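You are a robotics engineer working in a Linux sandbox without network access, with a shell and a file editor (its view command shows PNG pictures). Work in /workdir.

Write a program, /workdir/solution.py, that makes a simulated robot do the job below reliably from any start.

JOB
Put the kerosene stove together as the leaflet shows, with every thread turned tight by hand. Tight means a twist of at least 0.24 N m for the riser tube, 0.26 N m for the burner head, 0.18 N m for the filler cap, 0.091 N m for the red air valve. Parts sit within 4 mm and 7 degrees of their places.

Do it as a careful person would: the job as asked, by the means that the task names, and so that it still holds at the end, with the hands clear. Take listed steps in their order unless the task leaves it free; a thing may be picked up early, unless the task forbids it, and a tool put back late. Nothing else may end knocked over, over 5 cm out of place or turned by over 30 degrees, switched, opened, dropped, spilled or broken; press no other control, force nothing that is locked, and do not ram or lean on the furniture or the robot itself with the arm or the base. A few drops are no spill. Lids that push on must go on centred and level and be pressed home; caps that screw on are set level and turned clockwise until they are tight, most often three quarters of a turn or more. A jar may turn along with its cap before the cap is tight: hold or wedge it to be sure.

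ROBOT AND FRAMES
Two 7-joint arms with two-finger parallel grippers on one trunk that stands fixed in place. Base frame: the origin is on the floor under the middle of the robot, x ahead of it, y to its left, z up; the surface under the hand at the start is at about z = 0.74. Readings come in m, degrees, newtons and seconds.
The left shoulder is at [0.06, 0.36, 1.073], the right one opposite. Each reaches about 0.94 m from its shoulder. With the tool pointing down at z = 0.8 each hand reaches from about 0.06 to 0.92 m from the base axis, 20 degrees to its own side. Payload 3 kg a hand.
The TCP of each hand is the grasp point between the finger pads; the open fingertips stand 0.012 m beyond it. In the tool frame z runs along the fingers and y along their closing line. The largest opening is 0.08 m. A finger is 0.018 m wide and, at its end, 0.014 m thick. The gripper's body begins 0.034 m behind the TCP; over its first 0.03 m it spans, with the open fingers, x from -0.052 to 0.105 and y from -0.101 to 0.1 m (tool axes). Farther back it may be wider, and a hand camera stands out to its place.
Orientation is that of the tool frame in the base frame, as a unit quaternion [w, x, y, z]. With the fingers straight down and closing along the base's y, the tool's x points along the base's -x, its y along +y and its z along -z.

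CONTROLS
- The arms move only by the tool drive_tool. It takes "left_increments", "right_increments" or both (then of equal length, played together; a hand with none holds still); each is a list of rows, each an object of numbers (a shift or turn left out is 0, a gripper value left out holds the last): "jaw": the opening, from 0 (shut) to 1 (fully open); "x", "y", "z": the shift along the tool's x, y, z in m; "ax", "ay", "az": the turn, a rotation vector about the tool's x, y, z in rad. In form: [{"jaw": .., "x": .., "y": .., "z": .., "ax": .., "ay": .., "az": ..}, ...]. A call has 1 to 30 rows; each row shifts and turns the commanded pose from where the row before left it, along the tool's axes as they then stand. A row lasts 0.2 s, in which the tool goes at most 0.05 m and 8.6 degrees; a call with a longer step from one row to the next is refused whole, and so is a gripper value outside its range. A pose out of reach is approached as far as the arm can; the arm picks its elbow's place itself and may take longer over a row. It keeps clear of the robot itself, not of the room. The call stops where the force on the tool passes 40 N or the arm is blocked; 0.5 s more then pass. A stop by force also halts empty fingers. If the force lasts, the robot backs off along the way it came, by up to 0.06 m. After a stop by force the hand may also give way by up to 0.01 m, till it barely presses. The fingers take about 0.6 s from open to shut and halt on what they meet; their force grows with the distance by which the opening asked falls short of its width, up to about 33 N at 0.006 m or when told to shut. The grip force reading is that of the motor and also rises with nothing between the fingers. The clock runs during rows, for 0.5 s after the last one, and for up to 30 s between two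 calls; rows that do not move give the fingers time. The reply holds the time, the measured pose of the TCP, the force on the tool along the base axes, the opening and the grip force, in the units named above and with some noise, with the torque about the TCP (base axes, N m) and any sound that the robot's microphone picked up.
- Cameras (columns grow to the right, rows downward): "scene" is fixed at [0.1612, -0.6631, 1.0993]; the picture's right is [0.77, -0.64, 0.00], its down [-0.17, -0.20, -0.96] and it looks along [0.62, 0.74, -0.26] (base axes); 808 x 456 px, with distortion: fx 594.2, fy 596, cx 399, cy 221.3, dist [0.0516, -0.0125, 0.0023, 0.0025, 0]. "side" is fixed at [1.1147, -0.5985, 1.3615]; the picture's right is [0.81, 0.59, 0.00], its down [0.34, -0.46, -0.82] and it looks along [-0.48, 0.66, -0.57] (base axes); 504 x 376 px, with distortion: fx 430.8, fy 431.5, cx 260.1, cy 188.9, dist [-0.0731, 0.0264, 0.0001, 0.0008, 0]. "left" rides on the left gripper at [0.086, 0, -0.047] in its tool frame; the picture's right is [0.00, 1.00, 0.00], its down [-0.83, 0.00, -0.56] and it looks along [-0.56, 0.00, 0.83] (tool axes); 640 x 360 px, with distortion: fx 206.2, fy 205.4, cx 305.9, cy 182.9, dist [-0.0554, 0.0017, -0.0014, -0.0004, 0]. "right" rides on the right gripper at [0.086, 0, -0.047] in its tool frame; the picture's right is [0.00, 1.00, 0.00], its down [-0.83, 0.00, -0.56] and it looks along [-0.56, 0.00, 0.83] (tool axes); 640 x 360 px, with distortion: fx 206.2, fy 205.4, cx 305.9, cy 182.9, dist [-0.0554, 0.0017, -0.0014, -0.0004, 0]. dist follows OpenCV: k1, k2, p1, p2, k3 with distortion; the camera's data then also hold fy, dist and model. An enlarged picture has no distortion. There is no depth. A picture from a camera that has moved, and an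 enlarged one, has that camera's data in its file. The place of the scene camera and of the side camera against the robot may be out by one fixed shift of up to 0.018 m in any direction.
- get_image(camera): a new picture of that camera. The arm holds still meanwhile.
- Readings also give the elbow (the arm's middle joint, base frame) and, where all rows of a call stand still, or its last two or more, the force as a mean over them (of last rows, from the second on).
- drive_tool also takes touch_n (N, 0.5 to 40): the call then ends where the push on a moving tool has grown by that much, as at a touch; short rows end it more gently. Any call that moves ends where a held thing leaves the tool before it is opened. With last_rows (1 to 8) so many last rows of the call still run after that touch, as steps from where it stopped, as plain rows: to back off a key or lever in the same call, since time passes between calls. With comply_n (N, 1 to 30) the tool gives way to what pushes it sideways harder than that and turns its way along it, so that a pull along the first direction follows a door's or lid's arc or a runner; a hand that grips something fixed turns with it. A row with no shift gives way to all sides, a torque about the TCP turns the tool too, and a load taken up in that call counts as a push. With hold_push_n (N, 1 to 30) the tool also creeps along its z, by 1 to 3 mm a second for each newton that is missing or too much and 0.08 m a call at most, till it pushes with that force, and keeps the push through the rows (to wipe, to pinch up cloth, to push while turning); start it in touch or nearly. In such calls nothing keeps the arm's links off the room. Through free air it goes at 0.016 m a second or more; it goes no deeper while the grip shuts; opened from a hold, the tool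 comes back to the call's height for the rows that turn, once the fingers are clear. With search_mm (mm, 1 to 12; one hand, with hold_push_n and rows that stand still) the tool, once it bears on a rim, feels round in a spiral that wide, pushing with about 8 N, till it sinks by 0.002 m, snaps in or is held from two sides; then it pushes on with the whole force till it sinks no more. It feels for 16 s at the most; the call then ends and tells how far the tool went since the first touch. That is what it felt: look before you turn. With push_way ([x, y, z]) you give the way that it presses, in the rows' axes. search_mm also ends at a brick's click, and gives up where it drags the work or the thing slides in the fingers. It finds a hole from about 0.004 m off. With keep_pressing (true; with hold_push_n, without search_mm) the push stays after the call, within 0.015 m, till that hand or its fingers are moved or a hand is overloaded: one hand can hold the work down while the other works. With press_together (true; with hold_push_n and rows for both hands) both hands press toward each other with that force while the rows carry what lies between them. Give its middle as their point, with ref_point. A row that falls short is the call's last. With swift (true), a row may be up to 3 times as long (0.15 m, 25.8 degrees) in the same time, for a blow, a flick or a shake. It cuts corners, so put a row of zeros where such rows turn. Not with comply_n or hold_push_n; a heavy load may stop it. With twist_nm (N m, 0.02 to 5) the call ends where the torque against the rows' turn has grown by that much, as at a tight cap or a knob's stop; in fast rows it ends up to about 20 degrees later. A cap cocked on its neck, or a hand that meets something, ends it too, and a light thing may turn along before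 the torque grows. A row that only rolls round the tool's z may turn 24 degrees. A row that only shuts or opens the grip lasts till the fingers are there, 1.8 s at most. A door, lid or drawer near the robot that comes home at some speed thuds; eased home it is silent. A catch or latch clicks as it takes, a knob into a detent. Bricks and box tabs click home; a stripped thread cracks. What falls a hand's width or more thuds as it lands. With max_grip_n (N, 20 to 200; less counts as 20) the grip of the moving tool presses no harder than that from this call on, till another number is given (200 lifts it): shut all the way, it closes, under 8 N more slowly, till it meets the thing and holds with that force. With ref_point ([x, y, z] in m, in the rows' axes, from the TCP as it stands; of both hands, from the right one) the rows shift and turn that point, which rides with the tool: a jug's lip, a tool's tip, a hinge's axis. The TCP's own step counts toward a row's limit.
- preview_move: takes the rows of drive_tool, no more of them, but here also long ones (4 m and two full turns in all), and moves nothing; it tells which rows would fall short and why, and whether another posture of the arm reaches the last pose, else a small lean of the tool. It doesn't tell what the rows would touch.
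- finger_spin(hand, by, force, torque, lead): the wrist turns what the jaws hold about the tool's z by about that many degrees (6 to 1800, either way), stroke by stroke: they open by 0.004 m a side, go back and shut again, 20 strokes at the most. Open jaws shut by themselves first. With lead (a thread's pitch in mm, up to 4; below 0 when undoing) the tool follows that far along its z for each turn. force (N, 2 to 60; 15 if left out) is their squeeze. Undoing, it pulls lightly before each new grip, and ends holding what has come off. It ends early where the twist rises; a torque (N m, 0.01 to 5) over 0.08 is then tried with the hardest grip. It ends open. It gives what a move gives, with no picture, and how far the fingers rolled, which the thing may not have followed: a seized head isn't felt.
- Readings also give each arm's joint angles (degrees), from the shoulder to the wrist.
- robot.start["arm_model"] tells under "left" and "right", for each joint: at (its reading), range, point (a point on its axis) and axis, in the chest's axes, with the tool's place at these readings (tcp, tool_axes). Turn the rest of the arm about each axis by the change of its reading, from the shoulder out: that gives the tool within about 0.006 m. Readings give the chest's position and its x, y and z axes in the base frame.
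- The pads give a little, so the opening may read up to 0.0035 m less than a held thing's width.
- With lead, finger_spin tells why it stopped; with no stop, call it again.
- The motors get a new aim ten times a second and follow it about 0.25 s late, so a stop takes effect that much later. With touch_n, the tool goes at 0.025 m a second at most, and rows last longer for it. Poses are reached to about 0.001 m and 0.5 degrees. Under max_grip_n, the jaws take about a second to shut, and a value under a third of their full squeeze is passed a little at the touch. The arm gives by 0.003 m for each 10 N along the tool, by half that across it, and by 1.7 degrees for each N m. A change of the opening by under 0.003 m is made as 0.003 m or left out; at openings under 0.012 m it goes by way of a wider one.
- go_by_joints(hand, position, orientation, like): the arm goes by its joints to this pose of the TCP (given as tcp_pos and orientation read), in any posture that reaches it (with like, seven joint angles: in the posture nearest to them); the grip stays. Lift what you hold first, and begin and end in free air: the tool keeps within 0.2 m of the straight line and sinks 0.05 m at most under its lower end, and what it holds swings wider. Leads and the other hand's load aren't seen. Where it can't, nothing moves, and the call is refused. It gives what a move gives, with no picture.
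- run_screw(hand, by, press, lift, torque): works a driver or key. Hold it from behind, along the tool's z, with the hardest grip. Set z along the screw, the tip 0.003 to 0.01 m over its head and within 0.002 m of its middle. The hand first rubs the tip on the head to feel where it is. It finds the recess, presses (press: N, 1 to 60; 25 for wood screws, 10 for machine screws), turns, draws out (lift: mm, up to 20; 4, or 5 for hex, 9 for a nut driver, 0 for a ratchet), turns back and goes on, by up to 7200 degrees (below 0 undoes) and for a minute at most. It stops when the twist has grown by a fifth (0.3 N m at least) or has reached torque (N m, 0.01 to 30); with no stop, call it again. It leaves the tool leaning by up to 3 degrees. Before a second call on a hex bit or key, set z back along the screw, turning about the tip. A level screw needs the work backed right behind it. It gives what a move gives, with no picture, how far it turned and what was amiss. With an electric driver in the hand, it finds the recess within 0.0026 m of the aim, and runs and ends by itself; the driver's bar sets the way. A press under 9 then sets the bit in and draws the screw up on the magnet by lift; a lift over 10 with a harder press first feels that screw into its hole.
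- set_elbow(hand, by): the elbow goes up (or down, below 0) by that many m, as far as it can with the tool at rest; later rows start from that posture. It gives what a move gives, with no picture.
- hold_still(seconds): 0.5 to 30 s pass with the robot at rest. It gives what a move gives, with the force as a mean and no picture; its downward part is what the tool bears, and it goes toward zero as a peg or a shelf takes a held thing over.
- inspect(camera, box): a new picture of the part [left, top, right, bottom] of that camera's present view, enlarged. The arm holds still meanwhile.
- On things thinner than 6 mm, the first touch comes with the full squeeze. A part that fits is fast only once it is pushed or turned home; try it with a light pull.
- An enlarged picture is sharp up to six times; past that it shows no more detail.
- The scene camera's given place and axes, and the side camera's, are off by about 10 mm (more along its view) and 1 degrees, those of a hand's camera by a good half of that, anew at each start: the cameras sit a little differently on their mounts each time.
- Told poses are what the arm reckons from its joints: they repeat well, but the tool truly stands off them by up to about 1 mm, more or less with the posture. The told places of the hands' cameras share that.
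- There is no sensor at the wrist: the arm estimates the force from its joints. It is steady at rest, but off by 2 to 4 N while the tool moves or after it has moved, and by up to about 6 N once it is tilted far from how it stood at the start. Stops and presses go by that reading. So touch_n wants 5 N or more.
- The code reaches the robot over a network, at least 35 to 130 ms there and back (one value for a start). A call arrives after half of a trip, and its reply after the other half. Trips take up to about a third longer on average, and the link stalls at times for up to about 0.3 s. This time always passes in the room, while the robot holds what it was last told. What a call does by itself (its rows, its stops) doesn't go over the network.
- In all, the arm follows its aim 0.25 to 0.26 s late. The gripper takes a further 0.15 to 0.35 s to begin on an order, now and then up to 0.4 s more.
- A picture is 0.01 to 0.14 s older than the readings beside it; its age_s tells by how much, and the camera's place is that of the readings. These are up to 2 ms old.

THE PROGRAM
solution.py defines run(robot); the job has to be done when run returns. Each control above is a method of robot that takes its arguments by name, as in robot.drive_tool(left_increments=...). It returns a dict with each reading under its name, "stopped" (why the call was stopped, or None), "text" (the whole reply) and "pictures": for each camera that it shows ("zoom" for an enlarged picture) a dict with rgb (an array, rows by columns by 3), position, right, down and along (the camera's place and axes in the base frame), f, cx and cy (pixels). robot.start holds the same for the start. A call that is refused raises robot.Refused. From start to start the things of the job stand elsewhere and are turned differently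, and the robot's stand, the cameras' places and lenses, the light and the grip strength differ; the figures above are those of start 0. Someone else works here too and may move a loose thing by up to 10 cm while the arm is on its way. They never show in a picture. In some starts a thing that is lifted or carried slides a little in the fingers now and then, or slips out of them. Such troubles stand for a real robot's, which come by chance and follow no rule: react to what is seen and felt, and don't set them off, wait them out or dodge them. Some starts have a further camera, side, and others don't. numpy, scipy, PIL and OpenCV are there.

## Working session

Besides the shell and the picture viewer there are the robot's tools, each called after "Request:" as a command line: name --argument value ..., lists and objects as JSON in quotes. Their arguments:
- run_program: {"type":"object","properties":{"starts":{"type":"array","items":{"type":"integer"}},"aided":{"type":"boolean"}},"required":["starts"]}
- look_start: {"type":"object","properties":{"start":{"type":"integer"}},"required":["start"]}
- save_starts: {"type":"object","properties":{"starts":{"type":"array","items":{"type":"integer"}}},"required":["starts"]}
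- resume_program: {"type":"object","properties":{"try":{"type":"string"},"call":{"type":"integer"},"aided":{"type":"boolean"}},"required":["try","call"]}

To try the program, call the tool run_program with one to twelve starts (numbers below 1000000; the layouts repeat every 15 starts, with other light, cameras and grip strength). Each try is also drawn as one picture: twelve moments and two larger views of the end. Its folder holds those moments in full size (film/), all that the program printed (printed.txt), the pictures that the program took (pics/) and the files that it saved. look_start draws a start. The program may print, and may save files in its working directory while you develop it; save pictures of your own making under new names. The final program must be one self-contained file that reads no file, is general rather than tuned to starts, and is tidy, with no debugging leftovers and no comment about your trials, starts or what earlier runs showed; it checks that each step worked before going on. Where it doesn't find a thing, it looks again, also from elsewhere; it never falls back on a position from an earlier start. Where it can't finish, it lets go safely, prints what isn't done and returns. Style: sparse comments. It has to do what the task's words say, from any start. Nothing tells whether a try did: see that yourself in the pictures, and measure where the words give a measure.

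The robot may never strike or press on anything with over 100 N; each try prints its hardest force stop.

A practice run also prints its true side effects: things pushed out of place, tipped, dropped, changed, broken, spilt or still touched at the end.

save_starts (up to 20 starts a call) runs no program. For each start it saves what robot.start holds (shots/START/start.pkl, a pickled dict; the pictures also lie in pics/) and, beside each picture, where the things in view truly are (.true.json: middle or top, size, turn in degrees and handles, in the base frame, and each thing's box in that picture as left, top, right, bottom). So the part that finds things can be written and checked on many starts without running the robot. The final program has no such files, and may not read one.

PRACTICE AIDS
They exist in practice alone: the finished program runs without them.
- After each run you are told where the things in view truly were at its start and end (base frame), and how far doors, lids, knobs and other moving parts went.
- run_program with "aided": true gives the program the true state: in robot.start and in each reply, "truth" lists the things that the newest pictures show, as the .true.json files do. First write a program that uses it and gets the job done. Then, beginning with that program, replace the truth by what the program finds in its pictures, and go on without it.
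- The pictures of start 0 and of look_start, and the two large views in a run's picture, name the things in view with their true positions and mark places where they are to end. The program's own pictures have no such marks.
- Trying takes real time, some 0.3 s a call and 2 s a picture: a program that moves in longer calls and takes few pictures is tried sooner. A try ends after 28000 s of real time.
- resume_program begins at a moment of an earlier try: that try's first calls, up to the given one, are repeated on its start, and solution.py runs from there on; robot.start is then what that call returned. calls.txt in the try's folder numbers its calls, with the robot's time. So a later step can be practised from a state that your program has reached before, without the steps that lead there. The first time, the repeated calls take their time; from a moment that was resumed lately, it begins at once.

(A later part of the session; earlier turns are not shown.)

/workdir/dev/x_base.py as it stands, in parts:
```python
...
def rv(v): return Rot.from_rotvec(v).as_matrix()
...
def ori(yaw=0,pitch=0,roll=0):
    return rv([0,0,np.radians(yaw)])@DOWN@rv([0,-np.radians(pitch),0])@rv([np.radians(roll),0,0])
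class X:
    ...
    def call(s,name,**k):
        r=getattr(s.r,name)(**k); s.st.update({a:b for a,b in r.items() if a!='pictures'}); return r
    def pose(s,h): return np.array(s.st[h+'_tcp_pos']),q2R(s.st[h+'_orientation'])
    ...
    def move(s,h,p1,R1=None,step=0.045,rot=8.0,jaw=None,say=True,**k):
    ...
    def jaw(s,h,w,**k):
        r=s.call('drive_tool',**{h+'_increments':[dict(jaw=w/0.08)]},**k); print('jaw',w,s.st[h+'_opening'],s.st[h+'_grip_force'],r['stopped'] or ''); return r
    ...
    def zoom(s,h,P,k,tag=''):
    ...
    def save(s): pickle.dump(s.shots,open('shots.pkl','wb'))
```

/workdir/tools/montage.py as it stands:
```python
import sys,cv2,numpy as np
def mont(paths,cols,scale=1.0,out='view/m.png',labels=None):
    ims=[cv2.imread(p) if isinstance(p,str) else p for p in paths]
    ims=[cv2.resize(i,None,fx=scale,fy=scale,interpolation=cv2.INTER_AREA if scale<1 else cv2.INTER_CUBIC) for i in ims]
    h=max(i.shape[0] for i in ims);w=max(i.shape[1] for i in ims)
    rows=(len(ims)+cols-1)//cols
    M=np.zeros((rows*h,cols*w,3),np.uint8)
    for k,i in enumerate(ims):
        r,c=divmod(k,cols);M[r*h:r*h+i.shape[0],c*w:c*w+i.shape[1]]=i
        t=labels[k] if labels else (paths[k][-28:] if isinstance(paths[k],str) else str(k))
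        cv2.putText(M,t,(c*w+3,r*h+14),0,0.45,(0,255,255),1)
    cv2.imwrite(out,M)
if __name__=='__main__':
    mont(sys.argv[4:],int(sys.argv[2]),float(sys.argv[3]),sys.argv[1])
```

View /workdir/view/m.png

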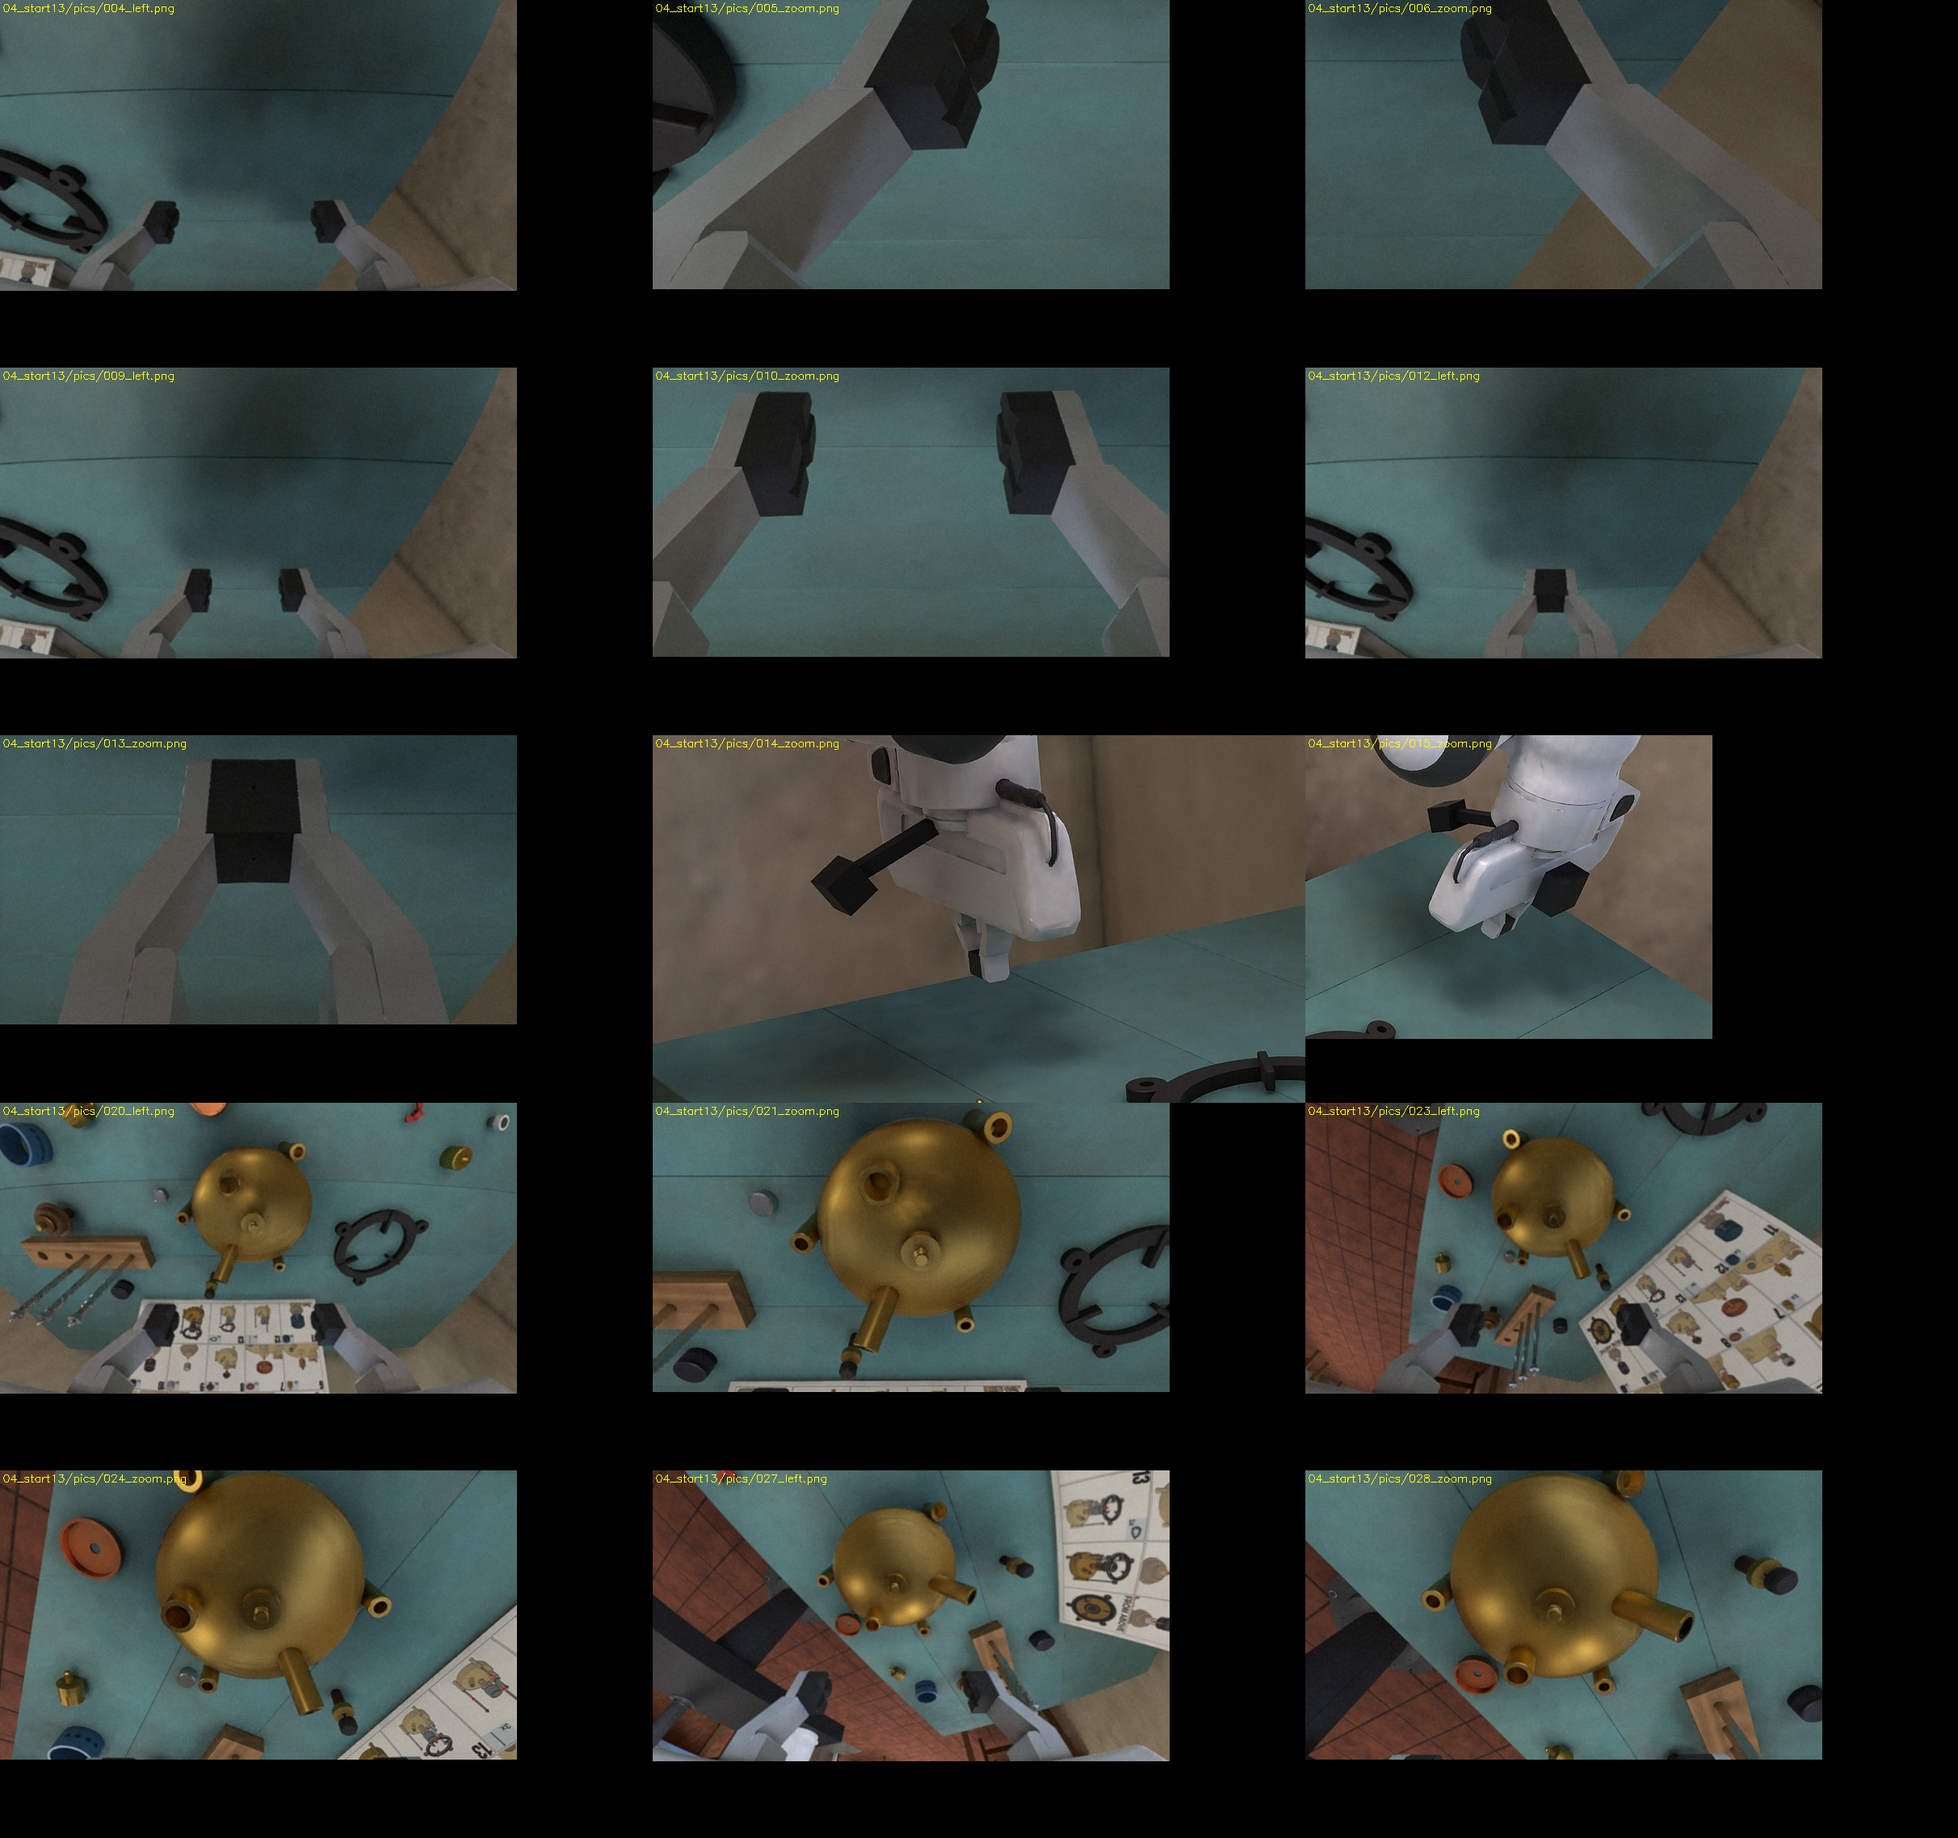

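```bash
cd /workdir; python3 - <<'E'
import pickle,numpy as np
from scipy.spatial.transform import Rotation as Rot
np.set_printoptions(precision=4,suppress=True,linewidth=150)
S=pickle.load(open('runs/004_start13/shots.pkl','rb'))
M=np.array([[0,1,0],[-0.8275,0,-0.5614],[-0.5614,0,0.8275]])
for s in S:
    if s['hand']!='left': continue
    C=np.array([s['right'],s['down'],s['along']])
    print(s['cam'],s['tR'].T@(s['position']-s['tp'])*1e3,np.degrees(Rot.from_matrix(M.T@C@s['tR']).as_rotvec()),s['f'],s['cx'],s['cy'],s['age_s'])
for i in range(15):
    d=pickle.load(open(f'shots/{i}/start.pkl','rb'))
    for h in('left','right'):
        s=d['pictures'][h];R=np.array(d['arm_model'][h]['tool_axes']).T
        C=np.array([s['right'],s['down'],s['along']])
        print(i,h,R.T@(s['position']-d[h+'_tcp_pos'])*1e3,np.degrees(Rot.from_matrix(M.T@C@R).as_rotvec()),s['f'],s['fy'],s['cx'],s['cy'],s['dist'],s['rgb'].shape,d['chest position'],d['arm_model'][h]['point'][0]) if i<15 and h=='left' or i<3 else 0
E
```

```text
left [ 85.8058  -1.2    -47.1717] [-0.0527  0.0014 -0.0417] 206.2 305.9 182.9 0.024
zoom [ 85.8058  -1.2    -47.1717] [-0.0511  0.0038 -0.044 ] 692.9 715.3 -233.8 0.043
zoom [ 85.8058  -1.2    -47.1717] [-0.0511  0.0014 -0.044 ] 691.3 -76.2 -233.6 0.02
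left [ 85.8058  -1.2    -47.1717] [-0.0503  0.0014 -0.0401] 206.2 305.9 182.9 0.028
zoom [ 85.8058  -1.1    -47.1717] [-0.0503  0.0014 -0.0372] 557.3 319.6 -151.8 0.048
left [ 85.8058  -1.2    -47.1717] [-0.0503  0.0014 -0.0372] 206.2 305.9 182.9 0.022
zoom [ 85.8058  -1.2    -47.1717] [-0.0503  0.0014 -0.0401] 557.3 319.6 -151.8 0.042
left [ 86.0873  -1.6442 -46.5279] [-0.183   0.053  -0.1221] 206.2 305.9 182.9 0.025
zoom [ 85.9873  -1.4438 -46.1281] [-0.2264  0.0681 -0.1412] 344.4 318.9 240.3 0.035
left [ 84.7181  -0.8313 -47.0273] [-0.0349  0.0028 -0.0175] 206.2 305.9 182.9 0.025
zoom [ 84.8184  -1.0043 -47.0281] [-0.0334 -0.0039  0.0045] 344.4 319.6 243.2 0.034
left [ 84.5733   0.2348 -46.8858] [-0.0707  0.1775 -0.0129] 206.2 305.9 182.9 0.044
zoom [ 84.6594   0.1848 -46.7854] [-0.0708  0.1793  0.0247] 344.6 319.4 239.2 0.041
left [ 85.2      1.1112 -47.2048] [0.0963 0.07   0.0558] 206.2 305.9 182.9 0.038
zoom [ 85.2      1.0108 -47.3044] [0.1022 0.0701 0.1049] 344.4 318.5 241.7 0.038
left [ 86.7595   0.4248 -47.1553] [-0.0395 -0.0409 -0.0257] 206.2 305.9 182.9 0.023
zoom [ 86.7723   0.3257 -46.9552] [-0.0281 -0.0194 -0.0153] 344.6 320.3 240.5 0.043
0 left [ 86.2976   0.6936 -46.9084] [ 0.0656  0.0101 -0.0673] 206.2 205.4 305.9 182.9 [-0.0554  0.0017 -0.0014 -0.0004  0.    ] (360, 640, 3) [0.0001, -0.0, 1.0732] [0.06, 0.36, 0.0]
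0 right [ 84.7141   0.2037 -47.1746] [ 0.0617  0.0172 -0.0833] 206.2 205.4 305.9 182.9 [-0.0554  0.0017 -0.0014 -0.0004  0.    ] (360, 640, 3) [0.0001, -0.0, 1.0732] [0.06, -0.36, 0.0]
1 left [ 86.5111   1.2958 -46.5925] [0.0285 0.0803 0.0348] 206.2 205.4 305.9 182.9 [-0.0554  0.0017 -0.0014 -0.0004  0.    ] (360, 640, 3) [-0.0001, -0.0, 1.0732] [0.06, 0.36, 0.0]
1 right [ 85.0047   0.101  -47.3915] [0.0396 0.0804 0.0556] 206.2 205.4 305.9 182.9 [-0.0554  0.0017 -0.0014 -0.0004  0.    ] (360, 640, 3) [-0.0001, -0.0, 1.0732] [0.06, -0.36, 0.0]
2 left [ 85.0195  -0.9396 -47.1662] [-0.0147  0.0849  0.0471] 206.2 205.4 305.9 182.9 [-0.0554  0.0017 -0.0014 -0.0004  0.    ] (360, 640, 3) [0.0001, 0.0002, 1.073] [0.06, 0.36, 0.0]
2 right [ 86.4558  -0.671  -47.4784] [-0.0071  0.0851  0.0384] 206.2 205.4 305.9 182.9 [-0.0554  0.0017 -0.0014 -0.0004  0.    ] (360, 640, 3) [0.0001, 0.0002, 1.073] [0.06, -0.36, 0.0]
3 left [ 85.1808   1.3336 -46.5548] [0.0293 0.0608 0.0079] 206.2 205.4 305.9 182.9 [-0.0554  0.0017 -0.0014 -0.0004  0.    ] (360, 640, 3) [0.0, 0.0, 1.0731] [0.06, 0.36, 0.0]
4 left [ 84.3094  -0.1047 -46.8831] [-0.0553 -0.0045  0.0381] 206.2 205.4 305.9 182.9 [-0.0554  0.0017 -0.0014 -0.0004  0.    ] (360, 640, 3) [-0.0002, -0.0002, 1.0732] [0.06, 0.36, 0.0]
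5 left [ 85.744    0.8821 -46.8031] [ 0.006  -0.0401  0.0638] 206.2 205.4 305.9 182.9 [-0.0554  0.0017 -0.0014 -0.0004  0.    ] (360, 640, 3) [0.0, 0.0, 1.073] [0.06, 0.36, 0.0]
6 left [ 85.0993   1.0596 -46.8   ] [0.0033 0.1033 0.0264] 206.2 205.4 305.9 182.9 [-0.0554  0.0017 -0.0014 -0.0004  0.    ] (360, 640, 3) [-0.0, -0.0001, 1.073] [0.06, 0.36, 0.0]
7 left [ 87.0147   0.9666 -47.0735] [-0.0116  0.0839  0.0255] 206.2 205.4 305.9 182.9 [-0.0554  0.0017 -0.0014 -0.0004  0.    ] (360, 640, 3) [-0.0001, -0.0, 1.0729] [0.06, 0.36, 0.0]
8 left [ 84.6992  -1.3321 -46.8005] [-0.0394  0.0334  0.017 ] 206.2 205.4 305.9 182.9 [-0.0554  0.0017 -0.0014 -0.0004  0.    ] (360, 640, 3) [-0.0001, 0.0002, 1.0728] [0.06, 0.36, 0.0]
9 left [ 85.3368   1.323  -46.9325] [ 0.007  -0.0114  0.0425] 206.2 205.4 305.9 182.9 [-0.0554  0.0017 -0.0014 -0.0004  0.    ] (360, 640, 3) [-0.0, -0.0001, 1.0731] [0.06, 0.36, 0.0]
10 left [ 86.8953   0.6087 -46.7087] [ 0.0281  0.0976 -0.0758] 206.2 205.4 305.9 182.9 [-0.0554  0.0017 -0.0014 -0.0004  0.    ] (360, 640, 3) [-0.0002, -0.0002, 1.073] [0.06, 0.36, 0.0]
11 left [ 86.1028   1.3935 -46.8847] [-0.0799  0.0445 -0.0096] 206.2 205.4 305.9 182.9 [-0.0554  0.0017 -0.0014 -0.0004  0.    ] (360, 640, 3) [-0.0001, 0.0, 1.0729] [0.06, 0.36, 0.0]
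12 left [ 86.0868  -1.3624 -46.8254] [-0.0559  0.0495 -0.0189] 206.2 205.4 305.9 182.9 [-0.0554  0.0017 -0.0014 -0.0004  0.    ] (360, 640, 3) [-0.0, 0.0, 1.0729] [0.06, 0.36, 0.0]
13 left [ 86.0572  -1.2353 -47.1773] [-0.0726  0.0517 -0.0456] 206.2 205.4 305.9 182.9 [-0.0554  0.0017 -0.0014 -0.0004  0.    ] (360, 640, 3) [-0.0002, 0.0001, 1.0727] [0.06, 0.36, 0.0]
14 left [ 87.1     -0.1733 -46.6   ] [ 0.033   0.1573 -0.0451] 206.2 205.4 305.9 182.9 [-0.0554  0.0017 -0.0014 -0.0004  0.    ] (360, 640, 3) [0.0001, -0.0, 1.0731] [0.06, 0.36, 0.0]
```

```bash
cd /workdir; cat >> dev/x_base.py <<'E'
CAM=np.array([0.086,0,-0.047]); ALONG=np.array([-0.5614,0,0.8275])
def still(x,h,n=3): return x.call('drive_tool',**{h+'_increments':[dict(x=0.0)]*n})
def look(x,h,P,yaw,pitch,d,size,tag,below=15):
    R=ori(yaw,pitch); ray=R@rv([0,-np.radians(below),0])@ALONG
    c=np.array(P)-ray*d; p=c-R@CAM
    low=min((p+R@[a,b,z])[2] for a in(-0.052,0.105) for b in (-0.1,0.1) for z in(-0.034,-0.064))
    print(tag,'tcp',np.round(p,3),'lowest body',round(low,3))
    x.move(h,p,R,say=False); still(x,h)
    e=np.linalg.norm(x.pose(h)[0]-p)
    if e>0.003: print('   short',e)
    x.zoom(h,P,min(6,max(1.0,360/206*d/size)),tag)
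E
cat > dev/e2.py <<'E'
def run(robot):
    x=X(robot); t0=time.time()
    T={t['name']:np.array(t['centre']) for t in robot.start['truth']}
    h='left'
    x.move(h,[0.62,0.50,0.95],ori(0))
    for i in range(4): x.call('hold_still',seconds=0.5); print(x.st['clock'],x.st['left_tcp_pos'],x.st['left_orientation'])
    for d in (0.0002,0.0002,0.0005,0.001,-0.0003,-0.0003,0.04,-0.04):
        x.call('drive_tool',left_increments=[dict(y=d)]); a=x.st['left_tcp_pos']; x.call('hold_still',seconds=1); print(d,a,x.st['left_tcp_pos'],x.st['left_orientation'])
    for h,y in(('left',0.47),('right',-0.5)):
        x.move(h,[0.62,y,0.98],ori(0))
        x.move(h,[0.66,y,0.83],ori(0))
        for w in (0.08,0.05,0.02):
            x.jaw(h,w); still(x,h); p,R=x.pose(h)
            x.zoom(h,p+R@[0,0,-0.005],2.2 if w>0.06 else 3,'fing')
            if w>0.06:
                for sg in(-1,1): x.zoom(h,p+R@[0,sg*0.045,-0.002],4,'fing')
        x.jaw(h,0.08)
        x.move(h,[0.55,y,1.05],ori(0))
    h='left'
    for n,s in(('fuel strainer',0.045),('filler cap',0.06),('red air valve',0.045)):
        for yaw,pitch in((0,0),(-90,25),(-180,25)) : look(x,h,T[n],yaw,pitch,0.19 if pitch==0 else 0.3,s,n)
        x.move(h,[0.6,0.35,1.0],ori(-90),say=False)
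    for yaw,pitch in((0,-20),(-60,0),(40,15)): look(x,h,T['pan ring'],yaw,pitch,0.24,0.19,'pan ring')
    x.move(h,[0.6,0.2,1.0],ori(0),say=False)
    K=np.array([0.729,0.013,0.82])
    for yaw,pitch,d in((40,0,0.2),(0,-10,0.2),(-60,0,0.2),(-120,0,0.2),(-180,0,0.2),(-90,30,0.32),(-30,30,0.33)): look(x,h,K,yaw,pitch,d,0.17,'stove tank')
    x.move(h,[0.5,0.45,1.05],ori(0),say=False)
    h='right'
    x.move(h,[0.6,-0.2,1.05],ori(0),say=False)
    for n,s in(('copper spirit cup',0.07),('inner flame cap',0.04),('riser tube',0.06),('wind guard',0.08),('burner head',0.09)):
        for yaw,pitch in((0,0),(70,25),(0,25)) : look(x,h,T[n],yaw,pitch,0.26 if pitch==0 else 0.36,s,n)
    x.move(h,[0.6,-0.2,1.05],ori(0),say=False)
    for n,s in(('pump plunger',0.09),('outer flame cap',0.06)):
        for yaw,pitch in((0,0),(50,10),(-30,10)) : look(x,h,T[n],yaw,pitch,0.36,s,n)
    for yaw,pitch in((0,20),(50,20),(-30,20)) :
        look(x,h,[0.82,-0.24,0.89],yaw,pitch,0.22,0.08,'stove leg'); x.zoom(h,[0.82,-0.27,0.80],1.8,'parts block')
    x.move(h,[0.6,-0.2,1.05],ori(0),say=False)
    for yaw,pitch,d in((-40,0,0.22),(20,-10,0.2),(90,0,0.2),(160,0,0.2),(90,30,0.35)): look(x,h,K,yaw,pitch,d,0.17,'stove tank')
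    x.move(h,[0.5,-0.45,1.05],ori(0),say=False)
    for c in('scene','side'):
        x.zoom(c,K,4,'stove tank')
        for n in T:
            if n not in('stove tank','parts block','stove leg','kerosene stove leaflet'): x.zoom(c,T[n],6,n)
        x.zoom(c,[0.82,-0.24,0.89],6,'stove leg')
    x.save(); print(time.time()-t0)
E
cat dev/x_base.py dev/e2.py > solution.py
```

```text
(no output)
```

Request:
run_program --starts '[13]' --aided true

```text
start 13: the program ran to its end; ended at 269 s after 233 calls; force stops 0; side effects: none; picture: runs/005_start13/film.png
truly, at the start (base frame, m): stove tank middle [0.729, 0.013, 0.798], turned -1.0 degrees; fuel strainer middle [0.595, 0.378, 0.751], turned -62.0 degrees; pump plunger middle [0.884, -0.054, 0.772], turned 16.0 degrees; copper spirit cup middle [0.591, -0.031, 0.746], turned -172.0 degrees; inner flame cap middle [0.716, -0.12, 0.747], turned 173.0 degrees; outer flame cap middle [0.923, -0.266, 0.753], turned -26.0 degrees; wind guard middle [0.634, -0.299, 0.757], turned -151.0 degrees; stove leg middle [0.82, -0.195, 0.828], turned -90.0 degrees; stove leg middle [0.82, -0.24, 0.828], turned -90.0 degrees; stove leg middle [0.82, -0.285, 0.828], turned -90.0 degrees; pan ring middle [0.811, 0.255, 0.747], turned -28.0 degrees; filler cap middle [0.651, 0.329, 0.756], turned -34.0 degrees; red air valve middle [0.602, 0.238, 0.746], turned -28.0 degrees; riser tube middle [0.604, -0.193, 0.753], turned 109.0 degrees; burner head middle [0.743, -0.3, 0.77], turned 151.0 degrees; parts block middle [0.82, -0.295, 0.753], turned -90.0 degrees
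truly, at the end (base frame, m): stove tank middle [0.729, 0.013, 0.798], turned -1.0 degrees; fuel strainer middle [0.595, 0.378, 0.751], turned -62.0 degrees; pump plunger middle [0.884, -0.054, 0.772], turned 16.0 degrees; copper spirit cup middle [0.591, -0.031, 0.746], turned -172.0 degrees; inner flame cap middle [0.716, -0.12, 0.747], turned 173.0 degrees; outer flame cap middle [0.923, -0.266, 0.753], turned -26.0 degrees; wind guard middle [0.634, -0.299, 0.757], turned -151.0 degrees; stove leg middle [0.82, -0.195, 0.828], turned -90.0 degrees; stove leg middle [0.82, -0.24, 0.828], turned -90.0 degrees; stove leg middle [0.82, -0.285, 0.828], turned -90.0 degrees; pan ring middle [0.811, 0.255, 0.747], turned -28.0 degrees; filler cap middle [0.651, 0.329, 0.756], turned -34.0 degrees; red air valve middle [0.602, 0.238, 0.746], turned -28.0 degrees; riser tube middle [0.604, -0.193, 0.753], turned 109.0 degrees; burner head middle [0.743, -0.3, 0.77], turned 151.0 degrees
822] lowest body 0.808
red air valve tcp [0.793 0.238 0.822] lowest body 0.808
   short 0.03415570421210582
pan ring tcp [0.759 0.255 0.883] lowest body 0.897
pan ring tcp [0.763 0.338 0.857] lowest body 0.891
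pan ring tcp [0.718 0.177 0.828] lowest body 0.834
stove tank tcp [ 0.679 -0.029  0.904] lowest body 0.938
stove tank tcp [0.679 0.013 0.914] lowest body 0.938
stove tank tcp [0.696 0.07  0.904] lowest body 0.938
stove tank tcp [0.762 0.07  0.904] lowest body 0.938
stove tank tcp [0.794 0.013 0.904] lowest body 0.938
   short 0.007258969850570756
stove tank tcp [0.729 0.229 0.883] lowest body 0.859
stove tank tcp [0.533 0.126 0.884] lowest body 0.861
copper spirit cup tcp [ 0.48  -0.031  0.869] lowest body 0.903
copper spirit cup tcp [ 0.506 -0.265  0.838] lowest body 0.824
copper spirit cup tcp [ 0.342 -0.031  0.838] lowest body 0.824
inner flame cap tcp [ 0.605 -0.12   0.87 ] lowest body 0.904
   short 0.13710766502630503
inner flame cap tcp [ 0.631 -0.354  0.839] lowest body 0.825
   short 0.07553016367220483
inner flame cap tcp [ 0.467 -0.12   0.839] lowest body 0.825
riser tube tcp [ 0.493 -0.193  0.876] lowest body 0.91
   short 0.029910825515607937
riser tube tcp [ 0.519 -0.427  0.845] lowest body 0.831
   short 0.05405905533419468
riser tube tcp [ 0.355 -0.193  0.845] lowest body 0.831
wind guard tcp [ 0.523 -0.299  0.88 ] lowest body 0.914
wind guard tcp [ 0.549 -0.533  0.849] lowest body 0.835
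wind guard tcp [ 0.385 -0.299  0.849] lowest body 0.835
burner head tcp [ 0.632 -0.3    0.893] lowest body 0.927
burner head tcp [ 0.658 -0.534  0.862] lowest body 0.848
burner head tcp [ 0.494 -0.3    0.862] lowest body 0.848
pump plunger tcp [ 0.698 -0.054  0.96 ] lowest body 0.994
pump plunger tcp [ 0.745 -0.22   0.925] lowest body 0.94
pump plunger tcp [0.697 0.054 0.925] lowest body 0.94
outer flame cap tcp [ 0.737 -0.266  0.941] lowest body 0.975
outer flame cap tcp [ 0.784 -0.432  0.906] lowest body 0.921
outer flame cap tcp [ 0.736 -0.158  0.906] lowest body 0.921
stove leg tcp [ 0.711 -0.24   0.954] lowest body 0.95
stove leg tcp [ 0.75  -0.323  0.954] lowest body 0.95
stove leg tcp [ 0.726 -0.186  0.954] lowest body 0.95
stove tank tcp [0.667 0.065 0.917] lowest body 0.951
stove tank tcp [ 0.682 -0.004  0.914] lowest body 0.938
stove tank tcp [ 0.729 -0.052  0.904] lowest body 0.938
stove tank tcp [ 0.79  -0.009  0.904] lowest body 0.938
   short 0.004192726117193528
stove tank tcp [ 0.729 -0.233  0.888] lowest body 0.865
213.38814234733582
```

```bash
cd /workdir; head -16 runs/005_start13/printed.txt | cut -c1-150; cat runs/005_start13/calls.txt | sed -n '14,32p' | cut -c1-100; python3 - <<'E'
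import pickle,cv2,sys; sys.path.insert(0,'tools')
from montage import mont
S=pickle.load(open('runs/005_start13/shots.pkl','rb'))
ims=[];lab=[]
for i,s in enumerate(S):
    im=cv2.imdecode(s['rgb'],1)[:,:,::-1]
    ims.append(cv2.resize(im,(213,120),interpolation=cv2.INTER_AREA)); lab.append(f"{i} {s['tag'][:12]}")
mont(ims,9,1,'view/m.png',lab)
E
```

```text
move left [0.62 0.5  0.95] err mm [0.  0.5 0.4] deg 0.16 q [-7.8, 13.5, -6.5, 120.0, 2.3, 46.6, -15.8] F [-1.0, 0.1, -1.8]  []
3.3 [0.6201, 0.5004, 0.9501] [0.001, 0.0, 1.0, 0.0]
4.4 [0.6201, 0.5004, 0.9502] [0.001, 0.0, 1.0, 0.0]
5.5 [0.6201, 0.5004, 0.9501] [0.001, 0.0, 1.0, 0.0]
6.6 [0.6201, 0.5004, 0.9502] [0.001, 0.0, 1.0, 0.0]
0.0002 [0.6201, 0.5004, 0.9501] [0.6201, 0.5004, 0.9501] [0.001, 0.0, 1.0, 0.0]
0.0002 [0.6201, 0.5004, 0.9501] [0.6201, 0.5004, 0.9501] [0.001, 0.0, 1.0, 0.0]
0.0005 [0.6209, 0.501, 0.9502] [0.6208, 0.5009, 0.9502] [0.001, 0.0, 1.0, 0.0]
0.001 [0.6199, 0.5017, 0.9501] [0.6199, 0.5017, 0.9501] [0.001, 0.0, 1.0, 0.0]
-0.0003 [0.6199, 0.5017, 0.9502] [0.6199, 0.5017, 0.9502] [0.001, 0.0, 1.0, 0.0]
-0.0003 [0.6199, 0.5017, 0.9502] [0.6199, 0.5017, 0.9502] [0.001, 0.0, 1.0, 0.0]
0.04 [0.6208, 0.5407, 0.9501] [0.6207, 0.5408, 0.9501] [0.001, 0.0, 1.0, 0.0]
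-0.04 [0.6205, 0.5011, 0.9501] [0.6209, 0.5005, 0.9503] [0.001, 0.0, 1.0, 0.0]
move left [0.62 0.47 0.98] err mm [-0.4  1.7  0. ] deg 0.11 q [-5.8, 9.9, -5.6, 120.2, 1.3, 49.9, -12.2] F [-0.1, -0.1, -2.3]  []
move left [0.66 0.47 0.83] err mm [-0.3 -0.1  0.2] deg 0.26 q [-6.3, 30.9, -4.1, 113.7, 3.6, 35.7, -12.8] F [-2.1, -0.8, -2.3]  []
jaw 0.08 0.0802 0.1 
14 17.0 s drive_tool
15 18.6 s hold_still
16 19.4 s drive_tool
17 21.0 s hold_still
18 22.5 s drive_tool
19 24.1 s hold_still
20 24.9 s drive_tool
21 26.5 s hold_still
22 28.1 s drive_tool
23 29.5 s drive_tool
24 30.3 s drive_tool
25 31.5 s drive_tool
26 31.6 s inspect
27 31.7 s inspect
28 31.8 s inspect
29 33.2 s drive_tool
30 34.4 s drive_tool
31 34.5 s inspect
32 35.8 s drive_tool
```

View /workdir/view/m.png

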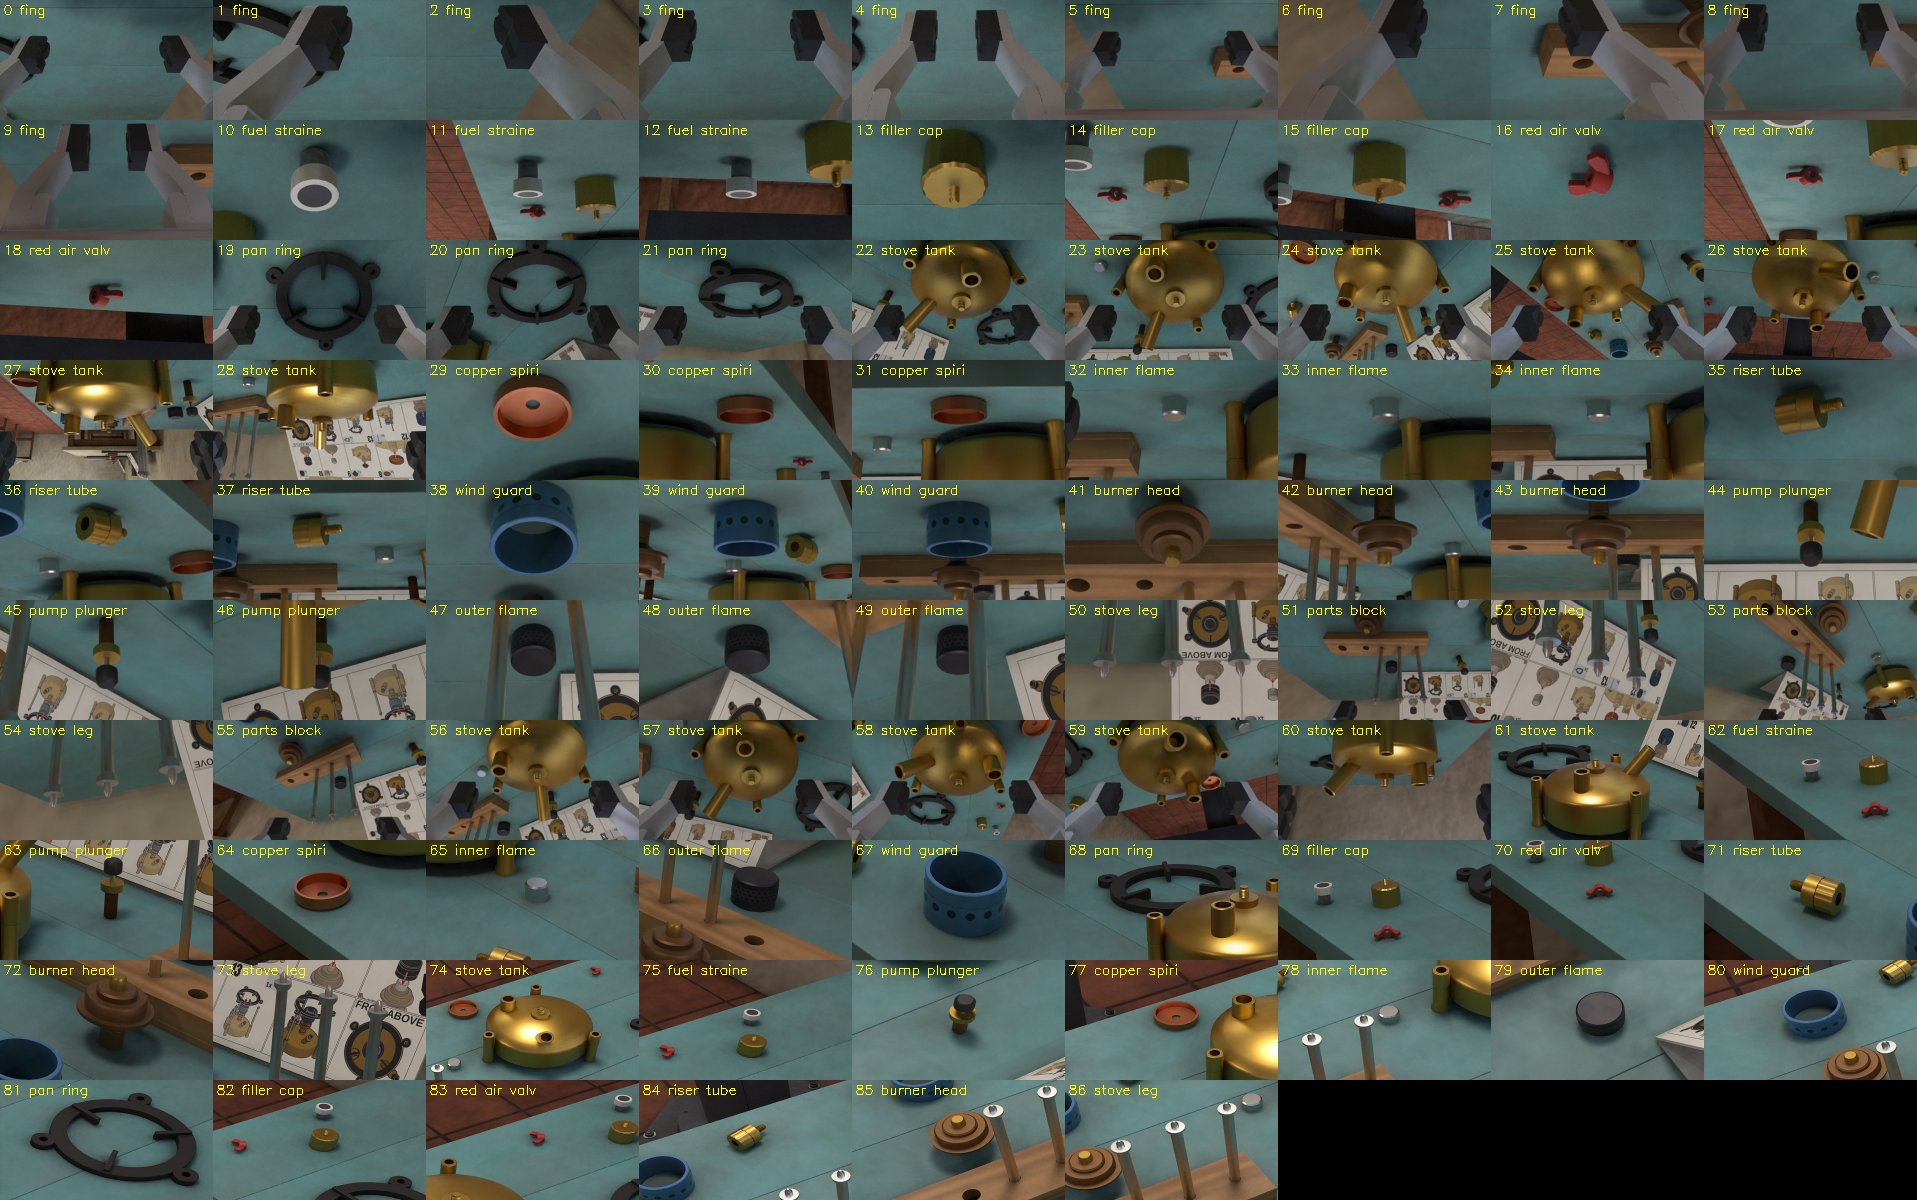

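```bash
cd /workdir; cat > tools/show.py <<'E'
import pickle,cv2,sys; sys.path.insert(0,'tools')
from montage import mont
S=pickle.load(open(sys.argv[1]+'/shots.pkl','rb'))
idx=[int(a) for a in sys.argv[4:]]
ims=[cv2.imdecode(S[i]['rgb'],1)[:,:,::-1][:,:].copy() for i in idx]
ims=[(255*(im/255.)**0.75).astype('uint8') for im in ims]
mont(ims,int(sys.argv[2]),float(sys.argv[3]),'view/m.png',[str(i) for i in idx])
E
python3 tools/show.py runs/005_start13 3 1 23 57 26 60 27 19
```

```text
(no output)
```

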